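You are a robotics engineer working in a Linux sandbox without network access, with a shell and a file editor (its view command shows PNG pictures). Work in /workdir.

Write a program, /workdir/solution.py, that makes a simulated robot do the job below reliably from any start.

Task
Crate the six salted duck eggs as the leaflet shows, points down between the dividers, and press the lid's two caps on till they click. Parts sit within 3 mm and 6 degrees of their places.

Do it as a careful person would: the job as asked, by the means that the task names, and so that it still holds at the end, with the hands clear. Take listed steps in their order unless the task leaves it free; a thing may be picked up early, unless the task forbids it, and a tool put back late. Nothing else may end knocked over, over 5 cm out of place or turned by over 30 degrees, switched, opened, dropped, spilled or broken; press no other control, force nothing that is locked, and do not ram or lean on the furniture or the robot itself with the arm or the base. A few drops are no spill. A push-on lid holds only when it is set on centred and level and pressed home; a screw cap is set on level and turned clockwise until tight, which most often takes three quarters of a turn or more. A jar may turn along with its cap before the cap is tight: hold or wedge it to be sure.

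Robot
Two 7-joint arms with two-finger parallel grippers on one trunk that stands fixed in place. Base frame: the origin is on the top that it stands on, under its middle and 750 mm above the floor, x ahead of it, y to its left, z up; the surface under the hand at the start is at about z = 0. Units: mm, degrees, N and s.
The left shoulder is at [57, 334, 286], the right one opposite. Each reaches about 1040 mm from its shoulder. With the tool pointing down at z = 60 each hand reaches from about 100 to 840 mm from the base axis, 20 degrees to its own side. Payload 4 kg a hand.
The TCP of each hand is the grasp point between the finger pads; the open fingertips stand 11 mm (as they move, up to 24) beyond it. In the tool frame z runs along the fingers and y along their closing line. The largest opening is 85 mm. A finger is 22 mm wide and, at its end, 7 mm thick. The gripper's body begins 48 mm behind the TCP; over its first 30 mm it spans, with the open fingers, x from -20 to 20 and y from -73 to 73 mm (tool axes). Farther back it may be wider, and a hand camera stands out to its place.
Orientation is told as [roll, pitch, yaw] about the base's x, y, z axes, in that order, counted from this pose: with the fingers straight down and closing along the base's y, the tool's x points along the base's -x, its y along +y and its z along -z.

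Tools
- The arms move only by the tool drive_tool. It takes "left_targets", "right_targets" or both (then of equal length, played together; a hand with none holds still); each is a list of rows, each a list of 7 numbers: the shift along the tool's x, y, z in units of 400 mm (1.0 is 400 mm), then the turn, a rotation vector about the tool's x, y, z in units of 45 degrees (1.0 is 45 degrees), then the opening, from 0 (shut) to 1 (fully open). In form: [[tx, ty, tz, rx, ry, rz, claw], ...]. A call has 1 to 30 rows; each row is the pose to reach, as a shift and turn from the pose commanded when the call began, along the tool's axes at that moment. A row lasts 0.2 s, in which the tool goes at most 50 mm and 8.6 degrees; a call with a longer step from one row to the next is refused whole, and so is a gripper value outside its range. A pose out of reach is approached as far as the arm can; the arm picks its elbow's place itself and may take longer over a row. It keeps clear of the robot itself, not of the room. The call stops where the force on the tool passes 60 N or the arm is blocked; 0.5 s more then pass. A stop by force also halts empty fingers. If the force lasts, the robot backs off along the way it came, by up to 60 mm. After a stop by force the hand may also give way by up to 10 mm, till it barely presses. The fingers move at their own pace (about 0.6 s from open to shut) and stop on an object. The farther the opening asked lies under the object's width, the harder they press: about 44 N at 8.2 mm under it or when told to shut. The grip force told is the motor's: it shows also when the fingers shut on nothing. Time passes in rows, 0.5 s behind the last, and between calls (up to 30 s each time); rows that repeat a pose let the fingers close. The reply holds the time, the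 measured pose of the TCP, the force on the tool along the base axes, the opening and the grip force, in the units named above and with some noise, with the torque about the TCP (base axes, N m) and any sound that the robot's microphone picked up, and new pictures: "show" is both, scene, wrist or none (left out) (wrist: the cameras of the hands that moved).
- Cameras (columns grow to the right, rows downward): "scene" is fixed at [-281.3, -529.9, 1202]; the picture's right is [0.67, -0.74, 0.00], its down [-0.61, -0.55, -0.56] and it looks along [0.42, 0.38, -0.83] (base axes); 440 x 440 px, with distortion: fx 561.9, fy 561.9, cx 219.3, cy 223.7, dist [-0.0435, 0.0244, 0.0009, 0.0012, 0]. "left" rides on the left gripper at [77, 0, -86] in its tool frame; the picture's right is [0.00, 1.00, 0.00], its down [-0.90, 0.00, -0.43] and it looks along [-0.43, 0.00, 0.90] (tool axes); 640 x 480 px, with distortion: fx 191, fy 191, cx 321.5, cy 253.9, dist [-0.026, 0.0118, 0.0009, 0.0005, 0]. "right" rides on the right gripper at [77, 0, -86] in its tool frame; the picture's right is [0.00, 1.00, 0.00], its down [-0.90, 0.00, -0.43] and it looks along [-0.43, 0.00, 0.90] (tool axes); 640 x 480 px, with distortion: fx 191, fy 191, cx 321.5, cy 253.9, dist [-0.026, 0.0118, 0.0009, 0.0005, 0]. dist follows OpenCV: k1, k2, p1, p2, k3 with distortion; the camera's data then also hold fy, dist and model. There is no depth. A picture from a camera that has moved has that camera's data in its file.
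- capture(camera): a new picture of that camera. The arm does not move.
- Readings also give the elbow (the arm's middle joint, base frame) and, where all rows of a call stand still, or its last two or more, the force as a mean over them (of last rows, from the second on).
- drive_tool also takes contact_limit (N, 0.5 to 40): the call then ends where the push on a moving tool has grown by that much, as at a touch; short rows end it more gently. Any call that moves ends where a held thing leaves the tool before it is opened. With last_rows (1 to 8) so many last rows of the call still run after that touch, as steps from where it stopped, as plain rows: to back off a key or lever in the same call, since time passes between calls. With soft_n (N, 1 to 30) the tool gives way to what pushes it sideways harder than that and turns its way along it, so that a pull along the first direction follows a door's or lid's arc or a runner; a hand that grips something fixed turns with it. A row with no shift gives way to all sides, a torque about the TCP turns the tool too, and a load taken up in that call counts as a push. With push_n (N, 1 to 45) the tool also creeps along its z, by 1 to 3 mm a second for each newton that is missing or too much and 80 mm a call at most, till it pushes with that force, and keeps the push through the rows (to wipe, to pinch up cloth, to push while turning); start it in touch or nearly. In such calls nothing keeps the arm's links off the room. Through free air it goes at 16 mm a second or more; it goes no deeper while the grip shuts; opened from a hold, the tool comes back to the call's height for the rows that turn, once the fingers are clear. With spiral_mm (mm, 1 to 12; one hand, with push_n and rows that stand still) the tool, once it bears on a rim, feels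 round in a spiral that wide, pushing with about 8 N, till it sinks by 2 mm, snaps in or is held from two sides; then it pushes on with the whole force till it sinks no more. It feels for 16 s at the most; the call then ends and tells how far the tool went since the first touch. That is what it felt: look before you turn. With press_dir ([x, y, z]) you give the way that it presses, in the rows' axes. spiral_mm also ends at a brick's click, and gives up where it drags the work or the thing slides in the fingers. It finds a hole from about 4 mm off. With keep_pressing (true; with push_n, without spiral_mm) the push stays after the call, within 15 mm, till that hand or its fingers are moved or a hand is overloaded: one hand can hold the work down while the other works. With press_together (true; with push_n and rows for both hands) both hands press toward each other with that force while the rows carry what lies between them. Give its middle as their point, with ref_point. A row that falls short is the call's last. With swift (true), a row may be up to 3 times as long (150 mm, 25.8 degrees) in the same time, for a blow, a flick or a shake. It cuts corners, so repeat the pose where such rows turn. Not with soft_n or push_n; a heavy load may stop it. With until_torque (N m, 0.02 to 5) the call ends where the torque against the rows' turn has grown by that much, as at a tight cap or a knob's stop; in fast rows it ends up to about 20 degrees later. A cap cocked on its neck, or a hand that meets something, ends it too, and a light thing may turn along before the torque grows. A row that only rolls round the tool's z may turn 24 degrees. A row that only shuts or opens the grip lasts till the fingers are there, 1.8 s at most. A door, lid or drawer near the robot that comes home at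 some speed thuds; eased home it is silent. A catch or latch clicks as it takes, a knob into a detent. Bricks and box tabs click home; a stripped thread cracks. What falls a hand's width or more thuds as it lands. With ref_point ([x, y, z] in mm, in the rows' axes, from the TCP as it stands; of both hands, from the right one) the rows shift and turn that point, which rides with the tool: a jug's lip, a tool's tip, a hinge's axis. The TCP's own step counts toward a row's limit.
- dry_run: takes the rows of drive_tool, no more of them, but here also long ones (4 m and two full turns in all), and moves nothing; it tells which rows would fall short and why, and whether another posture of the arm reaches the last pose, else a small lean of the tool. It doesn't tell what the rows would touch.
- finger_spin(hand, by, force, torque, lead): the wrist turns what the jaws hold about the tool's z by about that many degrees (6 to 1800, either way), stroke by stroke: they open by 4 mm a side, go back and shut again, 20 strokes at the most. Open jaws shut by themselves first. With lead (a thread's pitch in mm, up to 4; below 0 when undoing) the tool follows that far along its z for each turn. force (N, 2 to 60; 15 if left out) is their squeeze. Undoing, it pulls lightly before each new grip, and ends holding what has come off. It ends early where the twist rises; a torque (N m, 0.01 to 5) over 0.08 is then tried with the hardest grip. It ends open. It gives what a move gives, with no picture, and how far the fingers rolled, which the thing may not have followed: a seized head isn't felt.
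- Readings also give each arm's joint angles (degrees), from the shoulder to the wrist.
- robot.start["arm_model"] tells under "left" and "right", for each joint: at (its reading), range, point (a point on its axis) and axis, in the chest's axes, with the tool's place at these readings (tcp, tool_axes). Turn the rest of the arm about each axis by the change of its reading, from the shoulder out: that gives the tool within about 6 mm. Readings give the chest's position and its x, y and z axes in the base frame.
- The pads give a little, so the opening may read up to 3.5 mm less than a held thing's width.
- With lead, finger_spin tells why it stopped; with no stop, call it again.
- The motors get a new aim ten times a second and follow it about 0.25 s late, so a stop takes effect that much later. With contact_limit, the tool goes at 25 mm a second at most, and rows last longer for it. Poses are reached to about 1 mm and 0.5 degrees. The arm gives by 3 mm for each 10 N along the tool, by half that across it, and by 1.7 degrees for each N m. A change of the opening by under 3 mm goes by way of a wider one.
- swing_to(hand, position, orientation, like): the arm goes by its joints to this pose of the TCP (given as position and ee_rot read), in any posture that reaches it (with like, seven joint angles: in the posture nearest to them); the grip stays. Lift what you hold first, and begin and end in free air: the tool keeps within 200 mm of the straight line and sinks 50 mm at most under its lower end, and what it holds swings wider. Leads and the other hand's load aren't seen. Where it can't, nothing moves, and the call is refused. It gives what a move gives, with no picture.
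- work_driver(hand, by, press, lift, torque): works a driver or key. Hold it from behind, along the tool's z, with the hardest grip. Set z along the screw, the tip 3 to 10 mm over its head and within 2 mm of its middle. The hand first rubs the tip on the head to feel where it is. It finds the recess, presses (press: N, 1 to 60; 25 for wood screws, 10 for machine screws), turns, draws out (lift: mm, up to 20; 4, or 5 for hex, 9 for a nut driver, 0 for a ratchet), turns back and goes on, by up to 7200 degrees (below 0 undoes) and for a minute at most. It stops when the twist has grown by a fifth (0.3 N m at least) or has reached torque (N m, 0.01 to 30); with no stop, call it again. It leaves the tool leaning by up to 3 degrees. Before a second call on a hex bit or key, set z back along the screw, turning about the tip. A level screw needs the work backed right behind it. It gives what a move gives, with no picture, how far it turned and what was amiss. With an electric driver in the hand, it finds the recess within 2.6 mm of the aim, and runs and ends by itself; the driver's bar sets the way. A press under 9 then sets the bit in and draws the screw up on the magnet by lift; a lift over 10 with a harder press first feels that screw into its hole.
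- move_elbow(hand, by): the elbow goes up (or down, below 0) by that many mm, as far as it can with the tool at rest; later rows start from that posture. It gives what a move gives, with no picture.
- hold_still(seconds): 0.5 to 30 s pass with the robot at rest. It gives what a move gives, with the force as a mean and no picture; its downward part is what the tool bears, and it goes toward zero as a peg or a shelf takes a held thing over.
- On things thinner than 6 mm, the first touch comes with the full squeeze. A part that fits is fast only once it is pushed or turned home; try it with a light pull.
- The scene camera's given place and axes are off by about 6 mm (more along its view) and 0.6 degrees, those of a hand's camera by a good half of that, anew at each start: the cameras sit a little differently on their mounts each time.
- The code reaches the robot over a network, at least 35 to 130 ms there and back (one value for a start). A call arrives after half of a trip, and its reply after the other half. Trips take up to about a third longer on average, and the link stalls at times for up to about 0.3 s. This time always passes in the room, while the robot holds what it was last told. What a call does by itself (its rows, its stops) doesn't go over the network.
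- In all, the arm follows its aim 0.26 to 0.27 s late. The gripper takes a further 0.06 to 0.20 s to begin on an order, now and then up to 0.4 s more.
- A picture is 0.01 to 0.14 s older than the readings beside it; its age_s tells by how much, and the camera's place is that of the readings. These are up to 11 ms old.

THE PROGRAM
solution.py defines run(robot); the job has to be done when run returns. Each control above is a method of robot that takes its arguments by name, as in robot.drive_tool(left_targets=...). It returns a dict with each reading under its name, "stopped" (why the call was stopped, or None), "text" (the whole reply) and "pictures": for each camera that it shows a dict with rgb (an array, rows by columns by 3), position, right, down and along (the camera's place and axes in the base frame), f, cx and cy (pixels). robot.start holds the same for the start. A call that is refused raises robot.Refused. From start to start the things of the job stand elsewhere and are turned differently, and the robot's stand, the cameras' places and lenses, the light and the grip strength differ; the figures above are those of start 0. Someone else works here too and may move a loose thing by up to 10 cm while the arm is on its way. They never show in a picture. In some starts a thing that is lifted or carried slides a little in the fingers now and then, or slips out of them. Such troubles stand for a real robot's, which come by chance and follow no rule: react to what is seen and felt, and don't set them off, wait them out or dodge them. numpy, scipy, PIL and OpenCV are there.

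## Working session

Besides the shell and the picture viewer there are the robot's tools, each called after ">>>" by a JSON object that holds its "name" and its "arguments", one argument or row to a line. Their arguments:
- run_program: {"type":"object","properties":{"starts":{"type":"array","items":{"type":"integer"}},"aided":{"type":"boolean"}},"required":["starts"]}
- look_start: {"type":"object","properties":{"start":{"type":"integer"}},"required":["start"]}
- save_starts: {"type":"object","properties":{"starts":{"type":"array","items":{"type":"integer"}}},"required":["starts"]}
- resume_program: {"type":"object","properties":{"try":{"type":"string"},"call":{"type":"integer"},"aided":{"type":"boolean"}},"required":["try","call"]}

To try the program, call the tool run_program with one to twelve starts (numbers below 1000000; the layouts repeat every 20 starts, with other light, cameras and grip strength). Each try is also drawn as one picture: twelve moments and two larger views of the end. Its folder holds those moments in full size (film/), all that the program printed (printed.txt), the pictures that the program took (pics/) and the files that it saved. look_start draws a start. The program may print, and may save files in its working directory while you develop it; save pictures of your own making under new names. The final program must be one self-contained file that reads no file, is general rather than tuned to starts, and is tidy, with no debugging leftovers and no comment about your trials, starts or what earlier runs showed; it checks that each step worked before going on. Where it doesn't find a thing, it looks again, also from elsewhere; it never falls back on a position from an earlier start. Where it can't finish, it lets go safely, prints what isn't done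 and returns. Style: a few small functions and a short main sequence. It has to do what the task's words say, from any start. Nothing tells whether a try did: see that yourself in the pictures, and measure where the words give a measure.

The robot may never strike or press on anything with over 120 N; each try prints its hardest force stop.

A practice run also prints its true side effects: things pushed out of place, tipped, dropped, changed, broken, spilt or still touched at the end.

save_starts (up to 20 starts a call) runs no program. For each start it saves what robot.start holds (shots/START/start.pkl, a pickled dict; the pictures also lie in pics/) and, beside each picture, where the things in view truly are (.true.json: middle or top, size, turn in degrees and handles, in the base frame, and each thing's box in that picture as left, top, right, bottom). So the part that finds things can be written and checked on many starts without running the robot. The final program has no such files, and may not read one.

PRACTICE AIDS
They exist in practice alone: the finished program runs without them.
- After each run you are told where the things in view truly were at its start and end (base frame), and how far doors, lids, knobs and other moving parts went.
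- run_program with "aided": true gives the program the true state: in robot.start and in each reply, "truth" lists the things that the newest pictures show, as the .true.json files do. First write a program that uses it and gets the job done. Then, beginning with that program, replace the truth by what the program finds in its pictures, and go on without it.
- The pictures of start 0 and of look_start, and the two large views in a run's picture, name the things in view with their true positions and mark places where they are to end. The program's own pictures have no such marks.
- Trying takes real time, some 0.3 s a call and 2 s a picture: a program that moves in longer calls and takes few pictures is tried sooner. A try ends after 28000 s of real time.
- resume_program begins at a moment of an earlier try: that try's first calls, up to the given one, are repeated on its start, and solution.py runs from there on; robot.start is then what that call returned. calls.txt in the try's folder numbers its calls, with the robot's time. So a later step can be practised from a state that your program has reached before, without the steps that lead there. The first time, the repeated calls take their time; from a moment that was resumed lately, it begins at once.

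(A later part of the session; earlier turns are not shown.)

>>> {"name": "run_program", "arguments": {
  "starts": [102,104,107,108,110,111,112,115,118,103,117,105],
  "aided": true
}}

```text
start 102: the program ran to its end; ended at 1609 s after 794 calls; force stops 0; side effects: none; picture: runs/042_start102/film.png
truly, at the start (base frame, mm): egg crate middle [344.0, 5.0, 51.0], turned 62.0 degrees; salted duck egg middle [268.0, 328.0, 40.0], turned -92.0 degrees; salted duck egg middle [264.0, 228.0, 40.0], turned -92.0 degrees; salted duck egg middle [353.0, 325.0, 40.0], turned -92.0 degrees; salted duck egg middle [349.0, 225.0, 40.0], turned -92.0 degrees; salted duck egg middle [438.0, 322.0, 40.0], turned -92.0 degrees; salted duck egg middle [434.0, 222.0, 40.0], turned -92.0 degrees; long divider middle [305.0, -255.0, 29.0], turned -90.0 degrees; short divider middle [250.0, -229.0, 29.0], turned 0.0 degrees; short divider middle [250.0, -361.0, 29.0], turned 0.0 degrees; slatted lid middle [450.0, -295.0, 43.0], turned -90.0 degrees; post cap middle [301.0, -398.0, 18.0], turned 63.0 degrees; post cap middle [345.0, -405.0, 18.0], turned -90.0 degrees; egg board middle [366.0, 274.0, 15.0], turned -92.0 degrees; crate parts board middle [380.0, -295.0, 15.0], turned -90.0 degrees; egg crate leaflet middle [646.0, 9.0, 133.0], turned -90.0 degrees
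truly, at the end (base frame, mm): egg crate middle [342.0, 6.0, 51.0], turned 61.0 degrees; salted duck egg middle [340.0, -59.0, 43.0], turned -147.0 degrees; salted duck egg middle [367.0, -8.0, 43.0], turned -59.0 degrees; salted duck egg middle [395.0, 43.0, 43.0], turned -179.0 degrees; salted duck egg middle [288.0, -30.0, 43.0], turned -149.0 degrees; salted duck egg middle [316.0, 20.0, 43.0], turned -86.0 degrees; salted duck egg middle [343.0, 72.0, 43.0], turned -60.0 degrees; long divider middle [342.0, 6.0, 30.0], turned 61.0 degrees; short divider middle [328.0, -19.0, 30.0], turned 61.0 degrees; short divider middle [356.0, 31.0, 30.0], turned 61.0 degrees; slatted lid middle [342.0, 6.0, 76.0], turned -119.0 degrees; post cap middle [389.0, 92.0, 98.0], turned 17.0 degrees; post cap middle [295.0, -80.0, 98.0], turned 54.0 degrees; crate parts board middle [380.0, -295.0, 15.0], turned -90.0 degrees; egg board middle [367.0, 274.0, 15.0], turned -92.0 degrees; egg crate leaflet middle [646.0, 9.0, 133.0], turned -90.0 degrees
The crate is packed and both caps have clicked.

start 104: the program ran to its end; ended at 1573 s after 717 calls; force stops 0; side effects: asin egg2 was dropped, not set down; picture: runs/042_start104/film.png
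truly, at the start (base frame, mm): egg crate middle [330.0, 1.0, 51.0], turned -100.0 degrees; salted duck egg middle [261.0, 359.0, 40.0], turned -93.0 degrees; salted duck egg middle [256.0, 260.0, 40.0], turned -93.0 degrees; salted duck egg middle [346.0, 355.0, 40.0], turned -93.0 degrees; salted duck egg middle [341.0, 255.0, 40.0], turned -93.0 degrees; salted duck egg middle [431.0, 350.0, 40.0], turned -93.0 degrees; salted duck egg middle [426.0, 250.0, 40.0], turned -93.0 degrees; long divider middle [281.0, -265.0, 29.0], turned -96.0 degrees; short divider middle [229.0, -233.0, 29.0], turned -6.0 degrees; short divider middle [214.0, -365.0, 29.0], turned -6.0 degrees; slatted lid middle [420.0, -321.0, 43.0], turned -96.0 degrees; post cap middle [262.0, -389.0, 18.0], turned -96.0 degrees; post cap middle [304.0, -419.0, 18.0], turned -96.0 degrees; egg crate leaflet middle [646.0, 9.0, 133.0], turned -90.0 degrees; crate parts board middle [351.0, -313.0, 15.0], turned -96.0 degrees; egg board middle [359.0, 304.0, 15.0], turned -93.0 degrees
truly, at the end (base frame, mm): egg crate middle [329.0, 1.0, 51.0], turned -100.0 degrees; salted duck egg middle [358.0, -4.0, 43.0], turned -40.0 degrees; salted duck egg middle [290.0, -51.0, 43.0], turned -44.0 degrees; salted duck egg middle [348.0, -61.0, 43.0], turned 171.0 degrees; salted duck egg middle [368.0, 53.0, 44.0], turned -126.0 degrees; salted duck egg middle [300.0, 7.0, 44.0], turned -62.0 degrees; salted duck egg middle [310.0, 63.0, 43.0], turned -40.0 degrees; long divider middle [329.0, 1.0, 30.0], turned -100.0 degrees; short divider middle [324.0, -27.0, 30.0], turned 80.0 degrees; short divider middle [334.0, 29.0, 30.0], turned -100.0 degrees; slatted lid middle [420.0, -321.0, 43.0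], turned -96.0 degrees; post cap middle [262.0, -389.0, 18.0], turned -96.0 degrees; post cap middle [304.0, -419.0, 18.0], turned -96.0 degrees; egg board middle [357.0, 305.0, 15.0], turned -93.0 degrees; crate parts board middle [351.0, -313.0, 15.0], turned -96.0 degrees; folded yellow t-shirt middle [242.0, -730.0, 31.0], turned -89.0 degrees
The crate is packed and both caps have clicked.

start 107: the program ran to its end; ended at 1605 s after 694 calls; force stops 0; side effects: asin egg1 was dropped, not set down; asin egg5 was dropped, not set down; picture: runs/042_start107/film.png
truly, at the start (base frame, mm): egg crate middle [291.0, 10.0, 51.0], turned -73.0 degrees; salted duck egg middle [268.0, 314.0, 40.0], turned -87.0 degrees; salted duck egg middle [272.0, 214.0, 40.0], turned -87.0 degrees; salted duck egg middle [353.0, 317.0, 40.0], turned -87.0 degrees; salted duck egg middle [357.0, 217.0, 40.0], turned -87.0 degrees; salted duck egg middle [438.0, 321.0, 40.0], turned -87.0 degrees; salted duck egg middle [442.0, 221.0, 40.0], turned -87.0 degrees; long divider middle [305.0, -255.0, 29.0], turned -90.0 degrees; short divider middle [250.0, -229.0, 29.0], turned 0.0 degrees; short divider middle [250.0, -361.0, 29.0], turned 0.0 degrees; slatted lid middle [450.0, -295.0, 43.0], turned -90.0 degrees; post cap middle [300.0, -380.0, 18.0], turned -90.0 degrees; post cap middle [345.0, -405.0, 18.0], turned -90.0 degrees; crate parts board middle [380.0, -295.0, 15.0], turned -90.0 degrees; egg board middle [370.0, 268.0, 15.0], turned -88.0 degrees; egg crate leaflet middle [650.0, 22.0, 133.0], turned -90.0 degrees
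truly, at the end (base frame, mm): egg crate middle [290.0, 8.0, 51.0], turned -72.0 degrees; salted duck egg middle [300.0, 72.0, 43.0], turned -12.0 degrees; salted duck egg middle [335.0, -38.0, 44.0], turned -31.0 degrees; salted duck egg middle [318.0, 17.0, 44.0], turned -113.0 degrees; salted duck egg middle [262.0, -1.0, 43.0], turned 168.0 degrees; salted duck egg middle [279.0, -56.0, 44.0], turned -111.0 degrees; salted duck egg middle [244.0, 54.0, 43.0], turned -42.0 degrees; long divider middle [290.0, 8.0, 30.0], turned 107.0 degrees; short divider middle [299.0, -19.0, 30.0], turned 108.0 degrees; short divider middle [281.0, 36.0, 30.0], turned 108.0 degrees; slatted lid middle [452.0, -295.0, 43.0], turned -90.0 degrees; post cap middle [302.0, -380.0, 18.0], turned -90.0 degrees; post cap middle [347.0, -405.0, 18.0], turned -90.0 degrees; crate parts board middle [383.0, -295.0, 15.0], turned -90.0 degrees; egg board middle [370.0, 269.0, 15.0], turned -88.0 degrees; egg crate leaflet middle [650.0, 22.0, 133.0], turned -90.0 degrees
The crate is packed and both caps have clicked.

start 108: the program ran to its end; ended at 1283 s after 615 calls; force stops 0; side effects: none; picture: runs/042_start108/film.png
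truly, at the start (base frame, mm): egg crate middle [340.0, 22.0, 51.0], turned -76.0 degrees; salted duck egg middle [272.0, 335.0, 40.0], turned -93.0 degrees; salted duck egg middle [267.0, 235.0, 40.0], turned -93.0 degrees; salted duck egg middle [357.0, 331.0, 40.0], turned -93.0 degrees; salted duck egg middle [352.0, 231.0, 40.0], turned -93.0 degrees; salted duck egg middle [442.0, 327.0, 40.0], turned -93.0 degrees; salted duck egg middle [437.0, 227.0, 40.0], turned -93.0 degrees; long divider middle [274.0, -244.0, 29.0], turned -95.0 degrees; short divider middle [222.0, -213.0, 29.0], turned -5.0 degrees; short divider middle [211.0, -344.0, 29.0], turned -5.0 degrees; slatted lid middle [415.0, -296.0, 43.0], turned -95.0 degrees; post cap middle [259.0, -368.0, 18.0], turned -95.0 degrees; post cap middle [300.0, -415.0, 18.0], turned 17.0 degrees; crate parts board middle [346.0, -290.0, 15.0], turned -95.0 degrees; egg board middle [370.0, 280.0, 15.0], turned -93.0 degrees; egg crate leaflet middle [637.0, 13.0, 133.0], turned -90.0 degrees
truly, at the end (base frame, mm): egg crate middle [339.0, 21.0, 51.0], turned -76.0 degrees; salted duck egg middle [382.0, -28.0, 44.0], turned -95.0 degrees; salted duck egg middle [325.0, -43.0, 43.0], turned 165.0 degrees; salted duck egg middle [367.0, 28.0, 44.0], turned -126.0 degrees; salted duck egg middle [310.0, 13.0, 44.0], turned 170.0 degrees; salted duck egg middle [296.0, 70.0, 43.0], turned 138.0 degrees; salted duck egg middle [353.0, 84.0, 43.0], turned -106.0 degrees; long divider middle [339.0, 21.0, 30.0], turned -76.0 degrees; short divider middle [347.0, -7.0, 30.0], turned 104.0 degrees; short divider middle [332.0, 49.0, 30.0], turned -76.0 degrees; slatted lid middle [338.0, 21.0, 76.0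], turned -76.0 degrees; post cap middle [315.0, 116.0, 98.0], turned -149.0 degrees; post cap middle [363.0, -74.0, 98.0], turned -29.0 degrees; crate parts board middle [348.0, -290.0, 15.0], turned -95.0 degrees; egg board middle [369.0, 282.0, 15.0], turned -93.0 degrees; egg crate leaflet middle [637.0, 13.0, 133.0], turned -90.0 degrees
The crate is packed and both caps have clicked.

start 110: the program ran to its end; ended at 1156 s after 550 calls; force stops 0; side effects: none; picture: runs/042_start110/film.png
truly, at the start (base frame, mm): egg crate middle [269.0, 26.0, 51.0], turned 9.0 degrees; salted duck egg middle [225.0, 358.0, 40.0], turned -92.0 degrees; salted duck egg middle [221.0, 258.0, 40.0], turned -92.0 degrees; salted duck egg middle [310.0, 355.0, 40.0], turned -92.0 degrees; salted duck egg middle [306.0, 255.0, 40.0], turned -92.0 degrees; salted duck egg middle [395.0, 351.0, 40.0], turned -92.0 degrees; salted duck egg middle [391.0, 252.0, 40.0], turned -92.0 degrees; long divider middle [229.0, -265.0, 29.0], turned -98.0 degrees; short divider middle [161.0, -363.0, 29.0], turned -8.0 degrees; slatted lid middle [368.0, -324.0, 43.0], turned -98.0 degrees; post cap middle [208.0, -388.0, 18.0], turned -98.0 degrees; post cap middle [249.0, -419.0, 18.0], turned -98.0 degrees; egg crate leaflet middle [596.0, 3.0, 133.0], turned -91.0 degrees; egg board middle [323.0, 304.0, 15.0], turned -92.0 degrees; crate parts board middle [298.0, -314.0, 15.0], turned -98.0 degrees
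truly, at the end (base frame, mm): egg crate middle [270.0, 26.0, 51.0], turned 9.0 degrees; salted duck egg middle [332.0, 6.0, 43.0], turned -81.0 degrees; salted duck egg middle [275.0, -3.0, 44.0], turned -115.0 degrees; salted duck egg middle [218.0, -13.0, 43.0], turned 99.0 degrees; salted duck egg middle [323.0, 64.0, 43.0], turned 132.0 degrees; salted duck egg middle [266.0, 55.0, 43.0], turned -137.0 degrees; salted duck egg middle [208.0, 46.0, 43.0], turned 159.0 degrees; long divider middle [270.0, 26.0, 30.0], turned 9.0 degrees; short divider middle [242.0, 22.0, 30.0], turned -171.0 degrees; short divider middle [298.0, 31.0, 30.0], turned 9.0 degrees; slatted lid middle [271.0, 26.0, 76.0], turned -171.0 degrees; post cap middle [367.0, 41.0, 98.0], turned -150.0 degrees; post cap middle [173.0, 10.0, 98.0], turned -11.0 degrees; egg board middle [323.0, 302.0, 15.0], turned -92.0 degrees; crate parts board middle [298.0, -314.0, 15.0], turned -98.0 degrees; egg crate leaflet middle [596.0, 3.0, 133.0], turned -91.0 degrees
The crate is packed and both caps have clicked.

start 111: the program ran to its end; ended at 1175 s after 510 calls; force stops 0; side effects: none; picture: runs/042_start111/film.png
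truly, at the start (base frame, mm): egg crate middle [236.0, 51.0, 51.0], turned -90.0 degrees; salted duck egg middle [219.0, 378.0, 40.0], turned -88.0 degrees; salted duck egg middle [223.0, 278.0, 40.0], turned -88.0 degrees; salted duck egg middle [304.0, 381.0, 40.0], turned -88.0 degrees; salted duck egg middle [308.0, 281.0, 40.0], turned -88.0 degrees; salted duck egg middle [389.0, 384.0, 40.0], turned -88.0 degrees; salted duck egg middle [393.0, 284.0, 40.0], turned -88.0 degrees; long divider middle [239.0, -196.0, 29.0], turned -88.0 degrees; short divider middle [183.0, -172.0, 29.0], turned 2.0 degrees; short divider middle [188.0, -304.0, 29.0], turned 2.0 degrees; slatted lid middle [386.0, -230.0, 43.0], turned -88.0 degrees; post cap middle [239.0, -321.0, 18.0], turned -88.0 degrees; post cap middle [293.0, -315.0, 18.0], turned 129.0 degrees; egg crate leaflet middle [598.0, 72.0, 133.0], turned -90.0 degrees; egg board middle [321.0, 332.0, 15.0], turned -88.0 degrees; crate parts board middle [316.0, -233.0, 15.0], turned -88.0 degrees
truly, at the end (base frame, mm): egg crate middle [235.0, 50.0, 51.0], turned -90.0 degrees; salted duck egg middle [265.0, -8.0, 44.0], turned -102.0 degrees; salted duck egg middle [205.0, -8.0, 43.0], turned -30.0 degrees; salted duck egg middle [179.0, 189.0, 24.0], turned 149.0 degrees; salted duck egg middle [205.0, 51.0, 43.0], turned -92.0 degrees; salted duck egg middle [264.0, 108.0, 43.0], turned -151.0 degrees; salted duck egg middle [205.0, 108.0, 43.0], turned -30.0 degrees; long divider middle [235.0, 50.0, 30.0], turned -90.0 degrees; short divider middle [235.0, 79.0, 30.0], turned 90.0 degrees; short divider middle [235.0, 21.0, 30.0], turned -90.0 degrees; slatted lid middle [386.0, -230.0, 43.0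], turned -88.0 degrees; post cap middle [239.0, -321.0, 18.0], turned -88.0 degrees; post cap middle [293.0, -315.0, 18.0], turned 129.0 degrees; egg board middle [322.0, 330.0, 15.0], turned -88.0 degrees; egg crate leaflet middle [598.0, 72.0, 133.0], turned -90.0 degrees
Stopped: the right hand was stopped on its way. Not done: egg
The hands are not clear: the right hand was stopped on its way

start 112: the program ran to its end; ended at 1027 s after 494 calls; force stops 0; side effects: none; picture: runs/042_start112/film.png
truly, at the start (base frame, mm): egg crate middle [273.0, -49.0, 51.0], turned 21.0 degrees; salted duck egg middle [276.0, 271.0, 40.0], turned -89.0 degrees; salted duck egg middle [278.0, 171.0, 40.0], turned -89.0 degrees; salted duck egg middle [361.0, 273.0, 40.0], turned -89.0 degrees; salted duck egg middle [363.0, 173.0, 40.0], turned -89.0 degrees; salted duck egg middle [446.0, 274.0, 40.0], turned -89.0 degrees; salted duck egg middle [448.0, 174.0, 40.0], turned -89.0 degrees; long divider middle [298.0, -321.0, 29.0], turned -90.0 degrees; short divider middle [243.0, -295.0, 29.0], turned 0.0 degrees; short divider middle [243.0, -427.0, 29.0], turned 0.0 degrees; slatted lid middle [443.0, -361.0, 43.0], turned -90.0 degrees; post cap middle [293.0, -446.0, 18.0], turned -90.0 degrees; post cap middle [338.0, -471.0, 18.0], turned -90.0 degrees; egg crate leaflet middle [646.0, -41.0, 133.0], turned -90.0 degrees; crate parts board middle [373.0, -361.0, 15.0], turned -90.0 degrees; egg board middle [377.0, 223.0, 15.0], turned -89.0 degrees
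truly, at the end (base frame, mm): egg crate middle [272.0, -49.0, 51.0], turned 21.0 degrees; salted duck egg middle [336.0, -55.0, 43.0], turned -99.0 degrees; salted duck egg middle [282.0, -76.0, 44.0], turned -171.0 degrees; salted duck egg middle [228.0, -97.0, 43.0], turned -99.0 degrees; salted duck egg middle [315.0, 0.0, 44.0], turned -78.0 degrees; salted duck egg middle [261.0, -21.0, 43.0], turned -99.0 degrees; salted duck egg middle [206.0, -42.0, 43.0], turned 172.0 degrees; long divider middle [272.0, -49.0, 30.0], turned 21.0 degrees; short divider middle [299.0, -39.0, 30.0], turned 21.0 degrees; short divider middle [245.0, -59.0, 30.0], turned 21.0 degrees; slatted lid middle [272.0, -49.0, 76.0], turned 21.0 degrees; post cap middle [363.0, -13.0, 98.0], turned 66.0 degrees; post cap middle [180.0, -84.0, 98.0], turned 4.0 degrees; crate parts board middle [373.0, -361.0, 15.0], turned -90.0 degrees; egg board middle [379.0, 225.0, 15.0], turned -89.0 degrees; egg crate leaflet middle [646.0, -41.0, 133.0], turned -90.0 degrees
The crate is packed and both caps have clicked.

start 115: the program ran to its end; ended at 2303 s after 953 calls; force stops 0; side effects: none; picture: runs/042_start115/film.png
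truly, at the start (base frame, mm): egg crate middle [297.0, 49.0, 51.0], turned -116.0 degrees; salted duck egg middle [274.0, 401.0, 40.0], turned -93.0 degrees; salted duck egg middle [270.0, 301.0, 40.0], turned -93.0 degrees; salted duck egg middle [359.0, 397.0, 40.0], turned -93.0 degrees; salted duck egg middle [355.0, 297.0, 40.0], turned -93.0 degrees; salted duck egg middle [444.0, 393.0, 40.0], turned -93.0 degrees; salted duck egg middle [439.0, 293.0, 40.0], turned -93.0 degrees; long divider middle [273.0, -219.0, 29.0], turned -86.0 degrees; short divider middle [216.0, -198.0, 29.0], turned 4.0 degrees; short divider middle [226.0, -329.0, 29.0], turned 4.0 degrees; slatted lid middle [420.0, -248.0, 43.0], turned -86.0 degrees; post cap middle [277.0, -344.0, 18.0], turned -86.0 degrees; post cap middle [324.0, -366.0, 18.0], turned -86.0 degrees; egg board middle [372.0, 346.0, 15.0], turned -93.0 degrees; egg crate leaflet middle [647.0, 91.0, 133.0], turned -91.0 degrees; crate parts board middle [351.0, -253.0, 15.0], turned -86.0 degrees
truly, at the end (base frame, mm): egg crate middle [299.0, 51.0, 51.0], turned -115.0 degrees; salted duck egg middle [325.0, 38.0, 43.0], turned -55.0 degrees; salted duck egg middle [300.0, -14.0, 44.0], turned -139.0 degrees; salted duck egg middle [248.0, 11.0, 44.0], turned -168.0 degrees; salted duck egg middle [351.0, 90.0, 44.0], turned 76.0 degrees; salted duck egg middle [272.0, 64.0, 43.0], turned -88.0 degrees; salted duck egg middle [297.0, 116.0, 43.0], turned -145.0 degrees; long divider middle [299.0, 51.0, 30.0], turned -115.0 degrees; short divider middle [287.0, 25.0, 30.0], turned 65.0 degrees; short divider middle [311.0, 77.0, 30.0], turned 65.0 degrees; slatted lid middle [419.0, -248.0,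 43.0], turned -85.0 degrees; post cap middle [276.0, -345.0, 18.0], turned -85.0 degrees; post cap middle [323.0, -366.0, 18.0], turned -85.0 degrees; egg board middle [373.0, 341.0, 15.0], turned -94.0 degrees; crate parts board middle [349.0, -253.0, 15.0], turned -85.0 degrees; egg crate leaflet middle [647.0, 91.0, 133.0], turned -91.0 degrees
The crate is packed and both caps have clicked.

start 118: the program ran to its end; ended at 1140 s after 550 calls; force stops 0; side effects: none; picture: runs/042_start118/film.png
truly, at the start (base frame, mm): egg crate middle [293.0, 21.0, 51.0], turned -73.0 degrees; salted duck egg middle [270.0, 340.0, 40.0], turned -94.0 degrees; salted duck egg middle [262.0, 240.0, 40.0], turned -94.0 degrees; salted duck egg middle [355.0, 334.0, 40.0], turned -94.0 degrees; salted duck egg middle [347.0, 234.0, 40.0], turned -94.0 degrees; salted duck egg middle [439.0, 328.0, 40.0], turned -94.0 degrees; salted duck egg middle [432.0, 228.0, 40.0], turned -94.0 degrees; long divider middle [294.0, -262.0, 29.0], turned -87.0 degrees; short divider middle [238.0, -239.0, 29.0], turned 3.0 degrees; short divider middle [245.0, -371.0, 29.0], turned 3.0 degrees; slatted lid middle [441.0, -294.0, 43.0], turned -87.0 degrees; post cap middle [296.0, -387.0, 18.0], turned -87.0 degrees; post cap middle [343.0, -410.0, 18.0], turned -87.0 degrees; crate parts board middle [371.0, -298.0, 15.0], turned -87.0 degrees; egg crate leaflet middle [646.0, 9.0, 133.0], turned -90.0 degrees; egg board middle [366.0, 283.0, 15.0], turned -94.0 degrees
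truly, at the end (base frame, mm): egg crate middle [291.0, 19.0, 51.0], turned -72.0 degrees; salted duck egg middle [337.0, -27.0, 44.0], turned -95.0 degrees; salted duck egg middle [281.0, -46.0, 43.0], turned 168.0 degrees; salted duck egg middle [319.0, 29.0, 44.0], turned -121.0 degrees; salted duck egg middle [263.0, 10.0, 43.0], turned 167.0 degrees; salted duck egg middle [301.0, 83.0, 44.0], turned -123.0 degrees; salted duck egg middle [245.0, 65.0, 43.0], turned 168.0 degrees; long divider middle [291.0, 19.0, 30.0], turned -72.0 degrees; short divider middle [301.0, -9.0, 30.0], turned 108.0 degrees; short divider middle [282.0, 47.0, 30.0], turned 108.0 degrees; slatted lid middle [291.0, 19.0, 76.0], turned -72.0 degrees; post cap middle [261.0, 112.0, 98.0], turned 53.0 degrees; post cap middle [321.0, -74.0, 98.0], turned -25.0 degrees; crate parts board middle [374.0, -294.0, 15.0], turned -88.0 degrees; egg board middle [365.0, 282.0, 15.0], turned -94.0 degrees; egg crate leaflet middle [646.0, 9.0, 133.0], turned -90.0 degrees
The crate is packed and both caps have clicked.

start 103: the program ran to its end; ended at 1353 s after 610 calls; force stops 0; side effects: none; picture: runs/042_start103/film.png
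truly, at the start (base frame, mm): egg crate middle [349.0, 114.0, 51.0], turned -125.0 degrees; salted duck egg middle [275.0, 437.0, 40.0], turned -92.0 degrees; salted duck egg middle [270.0, 338.0, 40.0], turned -92.0 degrees; salted duck egg middle [360.0, 434.0, 40.0], turned -92.0 degrees; salted duck egg middle [355.0, 334.0, 40.0], turned -92.0 degrees; salted duck egg middle [444.0, 430.0, 40.0], turned -92.0 degrees; salted duck egg middle [440.0, 330.0, 40.0], turned -92.0 degrees; long divider middle [288.0, -173.0, 29.0], turned -96.0 degrees; short divider middle [236.0, -142.0, 29.0], turned -6.0 degrees; short divider middle [223.0, -273.0, 29.0], turned -6.0 degrees; slatted lid middle [430.0, -216.0, 43.0], turned -91.0 degrees; post cap middle [270.0, -297.0, 18.0], turned -96.0 degrees; post cap middle [313.0, -327.0, 18.0], turned -96.0 degrees; crate parts board middle [358.0, -221.0, 15.0], turned -96.0 degrees; egg board middle [372.0, 383.0, 15.0], turned -92.0 degrees; egg crate leaflet middle [646.0, 109.0, 133.0], turned -90.0 degrees
truly, at the end (base frame, mm): egg crate middle [348.0, 116.0, 51.0], turned -124.0 degrees; salted duck egg middle [404.0, 148.0, 43.0], turned 27.0 degrees; salted duck egg middle [339.0, 52.0, 43.0], turned -156.0 degrees; salted duck egg middle [291.0, 85.0, 43.0], turned 176.0 degrees; salted duck egg middle [373.0, 100.0, 44.0], turned -169.0 degrees; salted duck egg middle [323.0, 133.0, 43.0], turned -94.0 degrees; salted duck egg middle [356.0, 181.0, 44.0], turned -87.0 degrees; long divider middle [348.0, 116.0, 30.0], turned -124.0 degrees; short divider middle [332.0, 92.0, 30.0], turned -124.0 degrees; short divider middle [364.0, 140.0, 30.0], turned 56.0 degrees; slatted lid middle [348.0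, 117.0, 76.0], turned -124.0 degrees; post cap middle [403.0, 198.0, 98.0], turned -41.0 degrees; post cap middle [293.0, 35.0, 98.0], turned 111.0 degrees; egg board middle [372.0, 386.0, 15.0], turned -92.0 degrees; crate parts board middle [359.0, -221.0, 15.0], turned -96.0 degrees; egg crate leaflet middle [646.0, 109.0, 133.0], turned -90.0 degrees
The crate is packed and both caps have clicked.

start 117: the program ran to its end; ended at 1659 s after 759 calls; force stops 0; side effects: asin egg0 broken; picture: runs/042_start117/film.png
truly, at the start (base frame, mm): egg crate middle [265.0, 133.0, 51.0], turned -113.0 degrees; salted duck egg middle [213.0, 459.0, 40.0], turned -82.0 degrees; salted duck egg middle [227.0, 360.0, 40.0], turned -82.0 degrees; salted duck egg middle [297.0, 471.0, 40.0], turned -82.0 degrees; salted duck egg middle [311.0, 372.0, 40.0], turned -82.0 degrees; salted duck egg middle [381.0, 482.0, 40.0], turned -82.0 degrees; salted duck egg middle [395.0, 383.0, 40.0], turned -82.0 degrees; long divider middle [245.0, -117.0, 29.0], turned -88.0 degrees; short divider middle [189.0, -93.0, 29.0], turned 2.0 degrees; short divider middle [193.0, -225.0, 29.0], turned 2.0 degrees; slatted lid middle [391.0, -153.0, 43.0], turned -88.0 degrees; post cap middle [243.0, -242.0, 18.0], turned -88.0 degrees; post cap middle [289.0, -266.0, 18.0], turned -88.0 degrees; egg board middle [319.0, 423.0, 15.0], turned -82.0 degrees; egg crate leaflet middle [595.0, 159.0, 133.0], turned -90.0 degrees; crate parts board middle [321.0, -155.0, 15.0], turned -88.0 degrees
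truly, at the end (base frame, mm): egg crate middle [262.0, 132.0, 51.0], turned -113.0 degrees; salted duck egg middle [-8722.0, -1065.0, -60742.0], turned -110.0 degrees; salted duck egg middle [266.0, 67.0, 43.0], turned 67.0 degrees; salted duck egg middle [212.0, 91.0, 43.0], turned -176.0 degrees; salted duck egg middle [312.0, 174.0, 43.0], turned 67.0 degrees; salted duck egg middle [257.0, 197.0, 43.0], turned 96.0 degrees; salted duck egg middle [235.0, 144.0, 43.0], turned 98.0 degrees; long divider middle [262.0, 132.0, 30.0], turned -113.0 degrees; short divider middle [251.0, 105.0, 30.0], turned 67.0 degrees; short divider middle [273.0, 159.0, 30.0], turned 67.0 degrees; slatted lid middle [390.0, -153.0, 43.0], turned -88.0 degrees; post cap middle [243.0, -242.0, 18.0], turned -88.0 degrees; post cap middle [288.0, -266.0, 18.0], turned -88.0 degrees; folded yellow t-shirt middle [192.0, -580.0, 31.0], turned -89.0 degrees; folded yellow t-shirt middle [195.0, -576.0, 10.0], turned -91.0 degrees; egg board middle [318.0, 422.0, 15.0], turned -82.0 degrees
Stopped: no egg is to be seen. Not done: egg

start 105: the program ran to its end; ended at 1271 s after 602 calls; force stops 0; side effects: none; picture: runs/042_start105/film.png
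truly, at the start (base frame, mm): egg crate middle [291.0, 125.0, 51.0], turned -73.0 degrees; salted duck egg middle [230.0, 465.0, 40.0], turned -90.0 degrees; salted duck egg middle [230.0, 365.0, 40.0], turned -90.0 degrees; salted duck egg middle [315.0, 465.0, 40.0], turned -90.0 degrees; salted duck egg middle [315.0, 365.0, 40.0], turned -90.0 degrees; salted duck egg middle [400.0, 465.0, 40.0], turned -90.0 degrees; salted duck egg middle [400.0, 365.0, 40.0], turned -90.0 degrees; long divider middle [243.0, -123.0, 29.0], turned -89.0 degrees; short divider middle [188.0, -98.0, 29.0], turned 1.0 degrees; short divider middle [190.0, -230.0, 29.0], turned 1.0 degrees; slatted lid middle [389.0, -160.0, 43.0], turned -89.0 degrees; post cap middle [240.0, -248.0, 18.0], turned -89.0 degrees; post cap middle [299.0, -278.0, 18.0], turned -156.0 degrees; egg board middle [330.0, 415.0, 15.0], turned -90.0 degrees; crate parts board middle [319.0, -162.0, 15.0], turned -89.0 degrees; egg crate leaflet middle [596.0, 159.0, 133.0], turned -90.0 degrees
truly, at the end (base frame, mm): egg crate middle [288.0, 124.0, 51.0], turned -74.0 degrees; salted duck egg middle [276.0, 60.0, 44.0], turned 61.0 degrees; salted duck egg middle [332.0, 77.0, 44.0], turned -89.0 degrees; salted duck egg middle [259.0, 116.0, 44.0], turned 117.0 degrees; salted duck egg middle [316.0, 132.0, 44.0], turned -3.0 degrees; salted duck egg middle [244.0, 172.0, 43.0], turned -45.0 degrees; salted duck egg middle [300.0, 188.0, 44.0], turned -122.0 degrees; long divider middle [289.0, 124.0, 30.0], turned -74.0 degrees; short divider middle [297.0, 96.0, 30.0], turned 106.0 degrees; short divider middle [280.0, 152.0, 30.0], turned 106.0 degrees; slatted lid middle [289.0, 124.0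, 76.0], turned -74.0 degrees; post cap middle [315.0, 30.0, 98.0], turned -85.0 degrees; post cap middle [261.0, 218.0, 98.0], turned 144.0 degrees; egg board middle [330.0, 415.0, 15.0], turned -90.0 degrees; crate parts board middle [318.0, -161.0, 15.0], turned -89.0 degrees; egg crate leaflet middle [596.0, 159.0, 133.0], turned -90.0 degrees
The crate is packed and both caps have clicked.
```

```bash
cd /workdir; dev/P 42 | sed -E 's/dropped at row [0-9]+/DROP/g; s/\[ */[/g; s/  +/ /g' | cut -c1-760
```

```text
102: @187 SLIP; @387 cap DROP; @438 cap DROP; @450 fingers met something by cap; @467 cap DROP; @484 pf cap [308 -113 4] t180/180 e6 ok>115; @505 pf cap [347 -395 19] t90/90 e1 ok>25; @526 cap DROP; @601 no cap seen x2; @758 pf cap [295 -80 99] t0/0 e0 ok>0; @794 FINAL 0/0 0/0 0/0 0/1 0/1 1/2 0/0 1/0 2/2 0/0 1/0 1/0
103: @357 cap DROP; @406 pf cap [371 -136 19] t90/87 e1 ok>25; @428 cap DROP; @443 cap not in fingers; @456 fingers met something by cap; @473 cap DROP; @488 pf cap [352 -121 19] t90/87 e1 ok>25; @509 cap DROP; @522 pf cap [293 35 99] t0/0 e1 fingers met something by t; @522 fingers met something by cap; @538 pf cap [293 35 98] t0/0 e1 ok>0; @558 SLIP; @558 right hand stopped; @573 pf cap [300 -209 19] t90/87 e1 ok>25; @610 FINAL 0/0 0/0 0/0 1/2 1/1 1/0 1/2 1/0 1/3 1/0 1/0 0/0
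104: @155 egg DROP; @383 pf egg [264 303 30] t78/76 e1 ok>33; @410 pf egg [426 255 40] t24/27 e1 ok>0; @431 egg DROP; @461 pf egg [407 142 21] t77/76 e1 ok>12; @462 SLIP; @462 left hand stopped; @486 pf egg [384 147 22] t94/91 e0 ok>29; @508 egg not in fingers; @533 egg DROP; @560 pf egg [433 116 21] t91/91 e1 ok>91; @579 pf egg [420 253 40] t91/91 e1 ok>26; @599 pf egg [425 246 40] t29/30 e1 ok>0; @620 egg DROP; @646 pf egg [472 172 23] t105/106 e1 ok>40; @666 pf egg [426 246 41] t37/39 e1 ok>0; @717 FINAL 0/0 1/0 1/0 0/1 1/1 1/1 0/0 0/1 0/1 336/0 500/0 308/0
105: @336 cap DROP; @405 no cap seen x2; @466 pf cap [255 192 96] t0/2 e1 ok>0; @487 cap DROP; @504 cap DROP; @520 cap DROP; @544 pf cap [283 77 97] t90/87 e1 ok>90; @564 pf cap [302 -124 18] t90/87 e1 ok>25; @602 FINAL 1/0 0/0 1/0 1/4 1/3 1/3 1/4 1/1 1/1 1/0 0/0 0/0
107: @196 egg DROP; @283 pf egg [101 219 22] t64/76 e1 ok>64; @302 pf egg [356 217 40] t81/79 e1 ok>26; @322 pf egg [357 213 40] t26/26 e0 ok>0; @426 egg DROP; @456 pf egg [371 95 21] t75/76 e1 ok>75; @477 pf egg [443 221 40] t82/81 e0 ok>17; @505 pf egg [443 217 40] t16/15 e1 ok>0; @527 egg DROP; @550 pf egg [365 136 20] t77/76 e1 ok>77; @571 pf egg [442 221 39] t79/79 e1 ok>14; @593 egg DROP; @622 pf egg [404 57 21] t75/76 e1 ok>75; @643 pf egg [442 222 40] t83/82 e1 ok>18; @694 FINAL 0/0 0/0 1/0 0/1 0/0 0/0 1/1 1/1 1/0 345/0 490/0 306/0
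108: @335 cap DROP; @384 cap DROP; @400 pf cap [395 -254 19] t90/88 e0 ok>25; @402 SLIP; @429 no cap seen; @461 pf cap [207 -583 12] t180/180 e2 ok>115; @481 pf cap [294 -447 10] t0/0 e1 ok>0; @502 cap DROP; @519 pf cap [339 -110 11] t90/90 e1 ok>90; @538 pf cap [304 -417 19] t90/90 e1 ok>45; @559 SLIP; @560 cap not in fingers; @579 cap DROP; @615 FINAL 0/0 0/0 1/0 0/2 1/0 1/2 1/1 1/1 1/1 1/0 0/0 0/0
110: @355 cap DROP; @405 cap DROP; @420 pf cap [201 -109 10] t0/0 e1 fingers met something by t; @420 fingers met something by cap; @435 pf cap [202 -109 10] t0/0 e1 ok>0; @457 cap DROP; @473 pf cap [183 -18 96] t0/0 e1 ok>0; @494 cap DROP; @513 pf cap [175 8 97] t0/0 e2 ok>0; @550 FINAL 0/0 1/0 1/0 1/1 0/0 1/1 1/1 0/2 0/2 1/0 1/0 0/0
111: @224 egg DROP; @334 <other>; @334 pf egg [179 189 23] t113/107 e1 right hand stopped on; @334 right hand stopped; @362 <other>; @362 pf egg [180 189 25] t114/107 e2 right hand stopped on; @362 right hand stopped; @388 <other>; @388 pf egg [178 189 23] t112/107 e1 right hand stopped on; @388 right hand stopped; @416 <other>; @416 pf egg [179 189 23] t108/107 e1 right hand stopped on; @416 right hand stopped; @417 <other>; @417 right hand stopped; @418 <other>; @418 right hand stopped; @446 <other>; @446 pf egg [178 189 23] t112/107 e0 right hand stopped on; @446 right hand stopped; @473 <other>; @473 pf egg [179 189 23] t110/107 e1 right hand stopped on; ...; @510 The hands are not clear: right hand stopped; @510 FINAL 0/0 0/0 0/0 1/1 1/1 1/3 58/
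112: @341 cap DROP; @388 pf cap [317 -157 11] t90/87 e0 ok>25; @409 cap DROP; @424 pf cap [355 -142 9] t0/0 e1 ok>0; @445 cap DROP; @461 cap DROP; @494 FINAL 0/0 0/0 0/0 1/0 1/3 1/4 1/0 1/0 1/2 0/0 1/0 1/0
115: @114 SLIP; @115 egg not in fingers; @139 SLIP; @139 left hand stopped; @272 egg DROP; @338 pf egg [353 302 41] t45/46 e1 egg not in fingers; @338 egg not in fingers; @361 pf egg [355 304 40] t123/52 e3 ok>123; @449 pf egg [438 298 39] t117/60 e3 ok>52; @477 pf egg [448 387 40] t114/112 e1 ok>49; @507 pf egg [447 388 41] t66/68 e1 ok>31; @536 pf egg [448 388 41] t30/32 e0 ok>0; @605 pf egg [530 79 21] t92/91 e1 ok>27; @633 pf egg [447 387 40] t23/24 e1 ok>0; @655 egg DROP; @678 pf egg [430 348 31] t82/83 e0 ok>17; @701 egg DROP; @724 pf egg [390 365 30] t76/76 e1 ok>11; @746 egg not in fingers; @772 egg DROP; @823 pf egg [527 -125 22] t96/92 e1 fingers met something by t; @823 fingers met something by egg; @884 pf egg [527 -125 22] t97/91 e1 ok>9
117: @222 egg DROP x2; @383 pf egg [272 272 22] t72/76 e1 ok>72; @408 pf egg [380 481 40] t79/79 e1 ok>14; @429 egg DROP; @455 pf egg [453 244 23] t96/91 e1 ok>31; @476 egg DROP; @508 no egg seen x8; @758 Stopped: no egg seen.; @759 FINAL 0/0 0/0 0/0 1/1 0/2 1/2 58/2 1/2 1/0 314/0 475/0 295/0
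118: @341 cap DROP; @390 cap DROP; @407 pf cap [130 -50 11] t90/87 e0 ok>25; @427 cap not in fingers; @444 cap DROP; @462 cap DROP; @478 pf cap [285 -39 98] t180/180 e2 ok>115; @498 pf cap [410 -409 19] t90/87 e1 ok>25; @528 cap did not go home; @550 FINAL 0/0 0/0 1/0 0/0 1/1 0/1 1/4 1/1 1/2 0/0 0/0 0/0
```

```bash
cd /workdir && for r in 042_start104 042_start107 042_start115 041_start101 041_start112 041_start118; do echo $r: put_back z $(grep "'contact_limit': 3}" runs/$r/log.txt | sed -E 's/.*\} \[[^,]*, [^,]*, ([0-9.]*)\].*/\1/' | tr '\n' ' ') drops z $(grep -E '^[0-9]+ drive|dropped at' runs/$r/log.txt | grep -B1 'dropped at' | grep drive | sed -E 's/^[^[]*\[[^,]*, [^,]*, ([0-9.]*)\].*/\1/' | tr '\n' ' '); done; dev/P 42 115 | cut -c700-; J='s/zzz//' X='fit 3|220 130|fit 1|TRUE' W=290 dev/L 042_start111 332 335 | sed -E 's/F \[[^]]*\]//; s/hand out of reach, approached as far as the arm can//'
```

```text
042_start104: put_back z 103.5 59.7 100.8 59.8 101.2 58.5 101.1 57.1 103.2 56.7 102.5 62.2 101.6 56.3 103.1 61.1 drops z 174.9 175.2 175.0 174.5
042_start107: put_back z 101.8 57.7 101.7 56.6 102.0 59.8 100.1 57.9 102.0 55.2 102.7 60.9 101.9 54.5 101.3 54.3 102.1 56.3 102.6 58.2 drops z 180.8 178.3 174.4 176.8
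042_start115: put_back z 101.8 60.8 100.8 53.8 102.8 60.0 102.5 57.7 101.3 58.9 101.0 54.3 101.7 59.5 100.7 55.9 101.3 57.6 100.2 57.5 101.9 56.5 drops z 174.9 176.5 176.9 175.7
041_start101: put_back z 102.4 52.2 101.5 57.6 101.2 55.5 100.5 56.7 101.6 61.8 103.0 56.3 101.9 57.4 102.3 57.8 101.1 62.0 drops z 175.8 175.9 174.2 173.5
041_start112: put_back z 100.9 58.1 102.6 62.1 102.0 54.3 100.4 64.4 101.7 62.2 102.2 60.0 101.6 56.8 drops z 176.0 176.2 174.7 175.1
041_start118: put_back z 102.2 56.3 102.0 53.9 101.3 60.5 101.1 55.3 101.1 57.0 102.2 55.5 drops z 174.8 173.6 175.4 174.9
125   22] t96/92 e1 fingers met something by t; @823 fingers met something by egg; @884 pf egg [ 527 -125   22] t97/91 e1 ok>97; @913 pf egg [447 384  39] t94/91 e1 ok>29; @953 FINAL 0/0 0/0 0/0 0/0 2/2 1/2 1/1 1/2 1/1 324/0 496/0 318/0
332 drive l 658.8  [274.5, 488.8, 199.8] [0.1, 0.2, -179.9]  g 85.3 0.1 j [9, 2, 49, 127, -2, 51, 41]
333 swing l 661.4  [276.6, 488.8, 199.8] [-0.1, 0.2, -179.9]  g 85.3 0.1 j [-27, 2, 9, 126, 0, 51, 37]
334 drive r 666.4  [182.7, 179.9, 161.5] [1.5, -19.1, -75.4]  g 64.9 0.0 j [68, 52, -30, 60, 29, 91, 8] right : row 17 (row 17: the arm would meet the other arm; short by 14.0 mm and 3.0 degrees)
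    PRINT pf egg [179 189  23] t113/107 e1 right hand was stopped on 
    PRINT Trying again: the right hand was stopped on its way
335 drive r 670.9  [384.6, -325.7, 197.5] [-0.3, 0.0, -179.9]  g 64.9 0.0 j [-3, 10, -4, 117, 0, 52, -1]
```

```bash
cd /workdir && ls runs/042_start104 | grep -v '^v[0-9]'; grep -rl "not set down" runs/*/*.txt runs/*/*.json 2>/dev/null | head; cat dev/slips.py | head -30; python3 dev/slips.py | cut -c1-150 | tail -42
```

```text
calls.txt
film
film.png
log.txt
pics
printed.txt
solution.py
import glob,re
n=0
for f in sorted(glob.glob('/workdir/runs/*/log.txt')):
    src=open(f.replace('log.txt','solution.py')).read()
    kind=None; c=0
    for l in open(f):
        if '=====' in l: kind=l.split('=====')[1].strip(); c+=1
        if 'left the tool' in l: print(f.split('/')[3],c,kind,re.sub(r' F \[.*?\]| j \[.*?\]|; the comm.*|\(.*hand\): the held thing left the tool','',l.strip())[:140])
    n+=c>=11
print(n,'full runs')
022_start12 9 egg 275 drive l 504.1  [377.2, 161.6, 175.5] [-0.1, 0.0, 178.7] g 36.5 0.1 heard: thud stopped in row 8 
023_start0 6 egg 174 drive l 329.0  [304.3, 276.9, 98.6] [0.1, 5.1, -59.9] g 39.2 2.0 stopped in row 5 
023_start0 12 cap 365 drive r 656.9  [245.3, -174.6, 178.7] [0.3, 5.1, -129.3] g 13.9 0.1 stopped in row 15 
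025_start49 5 egg 151 drive l 304.8  [336.3, 232.4, 174.9] [-0.5, 0.2, 172.4] g 39.2 0.1 stopped in row 7 
030_start46 1 long divider 34 drive l 90.1  [220.7, -272.1, 93.3] [-0.1, -0.2, 93.0] g 0.0 16.2 stopped in row 5 
030_start46 7 egg 230 drive l 439.8  [221.6, 261.2, 100.0] [-0.2, 19.8, 14.7] g 36.4 0.3 stopped in row 5 
030_start46 8 egg 387 drive l 767.0  [375.6, 244.5, 193.2] [1.8, -12.7, 104.2] g 39.1 0.9 stopped in row 7 
030_start49 5 egg 161 drive l 317.2  [376.3, 178.0, 173.5] [-0.1, 0.1, 162.0] g 35.6 0.1 stopped in row 7 
031_start46 6 egg 213 drive l 397.7  [309.8, 267.3, 176.9] [0.1, 3.3, 67.4] g 36.0 0.0 heard: thud stopped in row 7 
031_start46 12 cap 854 drive r 1748.2 {'contact_limit': 3} [220.6, -407.0, 80.9] [0.3, 45.1, -104.5] g 14.2 0.1 stopped in row 9 
033_start100 5 egg 151 drive l 271.9  [396.1, 373.3, 97.3] [-0.1, 0.2, -180.0] g 36.0 0.0 stopped in row 5 
033_start102 3 short divider 86 drive l 192.8  [251.2, -211.1, 94.1] [-0.1, -0.2, 89.9] g 0.1 26.2 stopped in row 5 
033_start103 11 cap 326 drive r 603.9  [295.0, 7.7, 174.6] [0.0, 4.9, -119.9] g 14.0 0.0 heard: thud stopped in row 15 
034_start114 5 egg 151 drive l 298.3  [313.6, 123.7, 175.8] [-0.3, 0.3, -168.6] g 36.2 0.0 heard: thud stopped in row 9 
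034_start114 12 cap 503 drive r 880.3  [264.8, -244.0, 189.8] [0.3, 0.3, 105.8] g 16.3 0.1 heard: thud stopped in row 17 
034_start116 6 egg 188 drive l 323.4  [356.2, 228.4, 98.2] [-0.2, 0.3, 165.2] g 36.4 0.0 stopped in row 5 
034_start117 11 cap 359 drive l 617.6  [268.4, -149.7, 174.6] [-0.2, 0.5, 115.1] g 13.7 0.2 heard: thud stopped in row 8 
034_start130 9 egg 287 drive l 533.3  [267.4, 239.2, 176.9] [0.4, 19.0, 48.8] g 36.5 0.1 heard: thud stopped in row 7 
035_start130 2 short divider 67 drive r 149.0  [194.9, -160.6, 186.0] [0.1, 9.5, 127.2] g 0.0 24.5 heard: thud stopped in row 10 
036_start100 1 egg 27 drive l 425.8  [309.9, 101.4, 88.5] [4.2, 4.0, 131.1] g 36.2 0.4 stopped in row 1 
036_start100 1 egg 39 drive l 441.4  [308.3, 97.9, 87.1] [3.1, 4.7, 130.7] g 35.7 0.4 stopped in row 1 
036_start100 1 egg 52 drive l 458.1  [311.9, 93.9, 86.2] [2.9, 5.2, 130.4] g 36.7 0.0 stopped in row 1 
036_start100 1 egg 64 drive l 474.4  [307.6, 94.2, 85.5] [2.7, 5.0, 130.2] g 36.3 0.0 stopped in row 1 
036_start100 1 egg 153 drive l 581.1  [307.3, 81.6, 84.3] [1.1, 5.9, 129.0] g 36.0 0.1 stopped in row 1 
036_start100 1 egg 165 drive l 596.2  [309.8, 82.2, 84.0] [1.0, 5.8, 129.0] g 36.1 0.0 stopped in row 1 
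036_start100 1 egg 177 drive l 611.5  [308.0, 82.0, 82.8] [0.9, 5.9, 129.1] g 35.8 0.0 stopped in row 1 
036_start100 1 egg 189 drive l 627.0  [305.8, 82.1, 83.1] [0.7, 5.8, 129.0] g 36.1 0.1 stopped in row 1 
036_start100 1 egg 201 drive l 642.5  [308.3, 81.1, 83.5] [0.6, 5.8, 128.8] g 36.3 0.0 stopped in row 1 
036_start100 1 egg 213 drive l 657.3  [306.8, 82.0, 81.8] [0.7, 5.9, 128.8] g 35.2 0.0 stopped in row 1 
036_start100 1 egg 224 drive l 672.4  [307.2, 80.9, 77.8] [0.4, 5.9, 128.8] g 36.8 1.6 stopped in row 2 
036_start100 1 egg 237 drive l 688.2  [308.2, 80.1, 83.1] [0.5, 5.9, 128.7] g 36.1 0.0 stopped in row 1 
036_start100 1 egg 249 drive l 702.8  [307.2, 78.4, 81.7] [0.5, 6.0, 128.6] g 35.7 0.5 stopped in row 1 
036_start100 1 egg 261 drive l 717.8  [307.2, 78.9, 81.8] [0.4, 6.1, 128.8] g 35.2 0.1 stopped in row 1 
041_start111 1 long divider 35 drive l 85.1  [239.1, -197.8, 94.3] [-0.2, 0.1, 91.9] g 0.0 24.3 stopped in row 5 
042_start102 5 egg 187 drive l 336.3 {'contact_limit': 8} [293.2, -30.4, 82.1] [6.1, -0.9, 106.2] g 38.4 6.6 stopped in row 3 
042_start103 12 cap 558 drive r 1219.0  [294.7, -21.4, 160.4] [-0.3, -0.1, -138.6] g 14.5 0.0 heard: thud stopped in row 13 
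042_start104 9 egg 462 drive l 963.3  [410.1, 166.7, 194.2] [-1.8, -6.4, -102.1] g 36.5 0.0 heard: thud stopped in row 9 
042_start108 12 cap 402 drive r 727.3 {'contact_limit': 3} [297.6, -422.2, 122.0] [0.1, 44.9, -119.8] g 14.6 0.0 stopped in row 25 
042_start108 12 cap 559 drive r 1151.7  [304.5, -420.3, 76.2] [0.0, 4.9, -80.1] g 13.9 0.1 stopped in row 5 
042_start115 4 egg 114 drive l 242.1  [354.7, 297.2, 98.3] [0.0, -0.2, -179.9] g 36.0 0.0 stopped in row 5 
042_start115 4 egg 139 drive l 302.5  [350.7, 182.1, 176.0] [-0.1, -0.2, 122.8] g 36.0 0.0 stopped in row 7 
88 full runs
```

```bash
cd /workdir && J='s/zzz//' X='fit 3|220 130|fit 1|TRUE' W=290 dev/L 042_start111 415 419 | sed -E 's/F \[[^]]*\]//; s/hand out of reach, approached as far as the arm can//'; J='s/zzz//' X='fit 3|220 130|fit 1|TRUE|PRINT' W=290 dev/L 042_start111 501 505 | sed -E 's/F \[[^]]*\]//; s/hand out of reach, approached as far as the arm can//'; X='fit 3|220 130|fit 1' dev/L 042_start102 526 532 | grep -v egg | head; X='fit 3|220 130|fit 1' dev/L 042_start105 336 340 | grep -v egg | head -6;  X='fit 3|220 130|fit 1|TRUE' dev/L 042_start102 185 192
```

```text
415 swing l 913.5  [277.3, 489.2, 200.5] [0.0, -0.1, 180.0]  g 85.3 0.1 j [-29, 3, 7, 125, 0, 51, 37]
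416 drive r 919.3  [181.4, 177.6, 166.4] [4.9, -18.2, -79.6]  g 64.9 0.0 j [69, 50, -30, 62, 30, 90, 3] right : row 22 (row 22: the arm would meet the other arm; short by 19.0 mm and 4.0 degrees)
    PRINT pf egg [179 189  23] t108/107 e1 right hand was stopped on 
    PRINT Trying again: the right hand was stopped on its way
417 drive r 920.0  [180.8, 177.4, 170.3] [4.9, -18.3, -79.5]  g 64.9 0.1 j [69, 50, -30, 62, 30, 90, 3] right : row 1 (row 1: the arm would meet the other arm; short by 29.0 mm and 0.0 degrees)
    PRINT Trying again: the right hand was stopped on its way
418 drive r 920.8  [180.8, 177.4, 170.0] [4.9, -18.3, -79.5]  g 64.9 0.1 j [69, 50, -30, 62, 30, 90, 3] right : row 1 (row 1: the arm would meet the other arm; short by 29.0 mm and 0.0 degrees)
    PRINT Trying again: the right hand was stopped on its way
419 drive r 925.1  [382.7, -329.5, 199.5] [0.1, 0.0, -179.9]  g 64.9 0.0 j [-2, 10, -2, 117, 0, 52, 0]
501 drive r 1168.5 cl6 [181.2, 187.3, 143.0] [0.0, -19.1, -74.4]  g 64.9 0.1 j [69, 54, -29, 58, 28, 90, 9] right : row 5 (row 5: the arm would meet the other arm; short by 6.0 mm and 0.0 degrees)
502 drive r 1169.2  [181.2, 187.5, 143.3] [0.0, -19.0, -74.4]  g 64.9 0.1 j [69, 54, -29, 58, 28, 90, 9] right : row 1 (row 1: the arm would meet the other arm; short by 29.0 mm and 0.0 degrees)
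503 drive r 1170.0  [181.2, 187.4, 143.2] [0.0, -19.0, -74.4]  g 64.9 0.0 j [69, 54, -29, 58, 28, 90, 9] right : row 1 (row 1: the arm would meet the other arm; short by 30.0 mm and 0.0 degrees)
504 drive r 1170.8  [181.2, 187.4, 143.2] [0.0, -19.0, -74.4]  g 64.9 0.1 j [69, 54, -29, 58, 28, 90, 9] right : row 1 (row 1: the arm would meet the other arm; short by 31.0 mm and 0.0 degrees)
505 drive r 1171.5  [181.2, 187.4, 143.2] [0.0, -19.0, -74.4]  g 64.9 0.0 j [69, 54, -29, 58, 28, 90, 9] right : row 1 (row 1: the arm would meet the other arm; short by 28.0 mm and 0.0 degrees)
526 drive r 1031.8  [294.4, -80.2, 159.5] [0.1, 0.0, -133.7] F [-0.5, 0.2, -0.8] g 35.7 0.0
      TRUE post cap (295.0, -80.0, 99.0) 0 0 MOVED@526
    PRINT Trying again: cap dropped at row 13
527 drive r 1034.4  [300.9, -290.9, 229.5] [-0.1, -12.2, 180.0] F [-0.3, 0.1, -0.1] g 35.7 0.0
529 drive r 1038.4  [311.9, -94.0, 184.6] [0.1, 0.0, 137.4] F [-0.7, -0.2, 0.3] g 85.3 0.0
531 drive r 1041.8  [311.1, -59.7, 185.3] [0.2, -0.2, -132.6] F [-0.2, -0.2, -0.7] g 85.3 0.1
336 drive r 599.2  [256.2, 215.0, 158.1] [-0.1, 14.8, -104.3] F [0.2, -0.3, 0.6] g 35.0 0.0
      TRUE post cap (256.0, 193.0, 96.0) 2 0 MOVED@336
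    PRINT Trying again: cap dropped at row 14
337 drive r 603.1  [304.9, -293.5, 231.2] [-0.4, -12.0, 179.9] F [0.8, -0.7, -0.5] g 35.0 0.1
338 swing r 607.6  [299.9, -290.4, 229.5] [0.0, -12.3, -179.9] F [0.3, -0.1, -0.7] g 35.0 0.0
340 drive l 611.0  [378.1, 330.4, 201.7] [0.1, -0.1, -179.9] F [-0.1, 0.3, -0.1] g 9.9 0.2
185 drive l 334.1  [283.5, -31.9, 81.3] [-5.9, 0.7, 106.4] F [0.0, -0.6, 0.2] g 42.3 19.0
    held left [ -0.4   1.5 -32.9  -6.2   0.7  -0.2]
186 drive l 335.1  [292.6, -30.9, 82.8] [6.0, -0.9, 106.2] F [-0.2, 0.8, -0.4] g 41.1 0.1
187 drive l 336.3 cl8 [293.2, -30.4, 82.1] [6.1, -0.9, 106.2] F [0.1, -0.4, 0.2] g 38.4 6.6 row 3 (left hand): the held thing left the tool
188 drive l 337.6 cl2.5 [292.4, -30.2, 81.1] [6.2, -0.9, 106.2] F [-0.9, -0.1, -0.5] g 38.4 6.9 row 4 (left hand): TOUCH
    lowered !l6:5.4
189 drive l 338.9  [292.6, -30.3, 81.2] [6.2, -0.9, 106.2] F [-1.0, -0.4, -0.1] g 49.9 0.0
190 drive l 339.9  [293.5, -31.4, 117.2] [6.1, -0.8, 106.2] F [0.5, 0.1, 0.1] g 49.9 0.0
191 drive l 340.6  [293.2, -31.3, 136.6] [6.1, -0.8, 106.2] F [0.4, -0.2, 0.4] g 49.9 0.1
```

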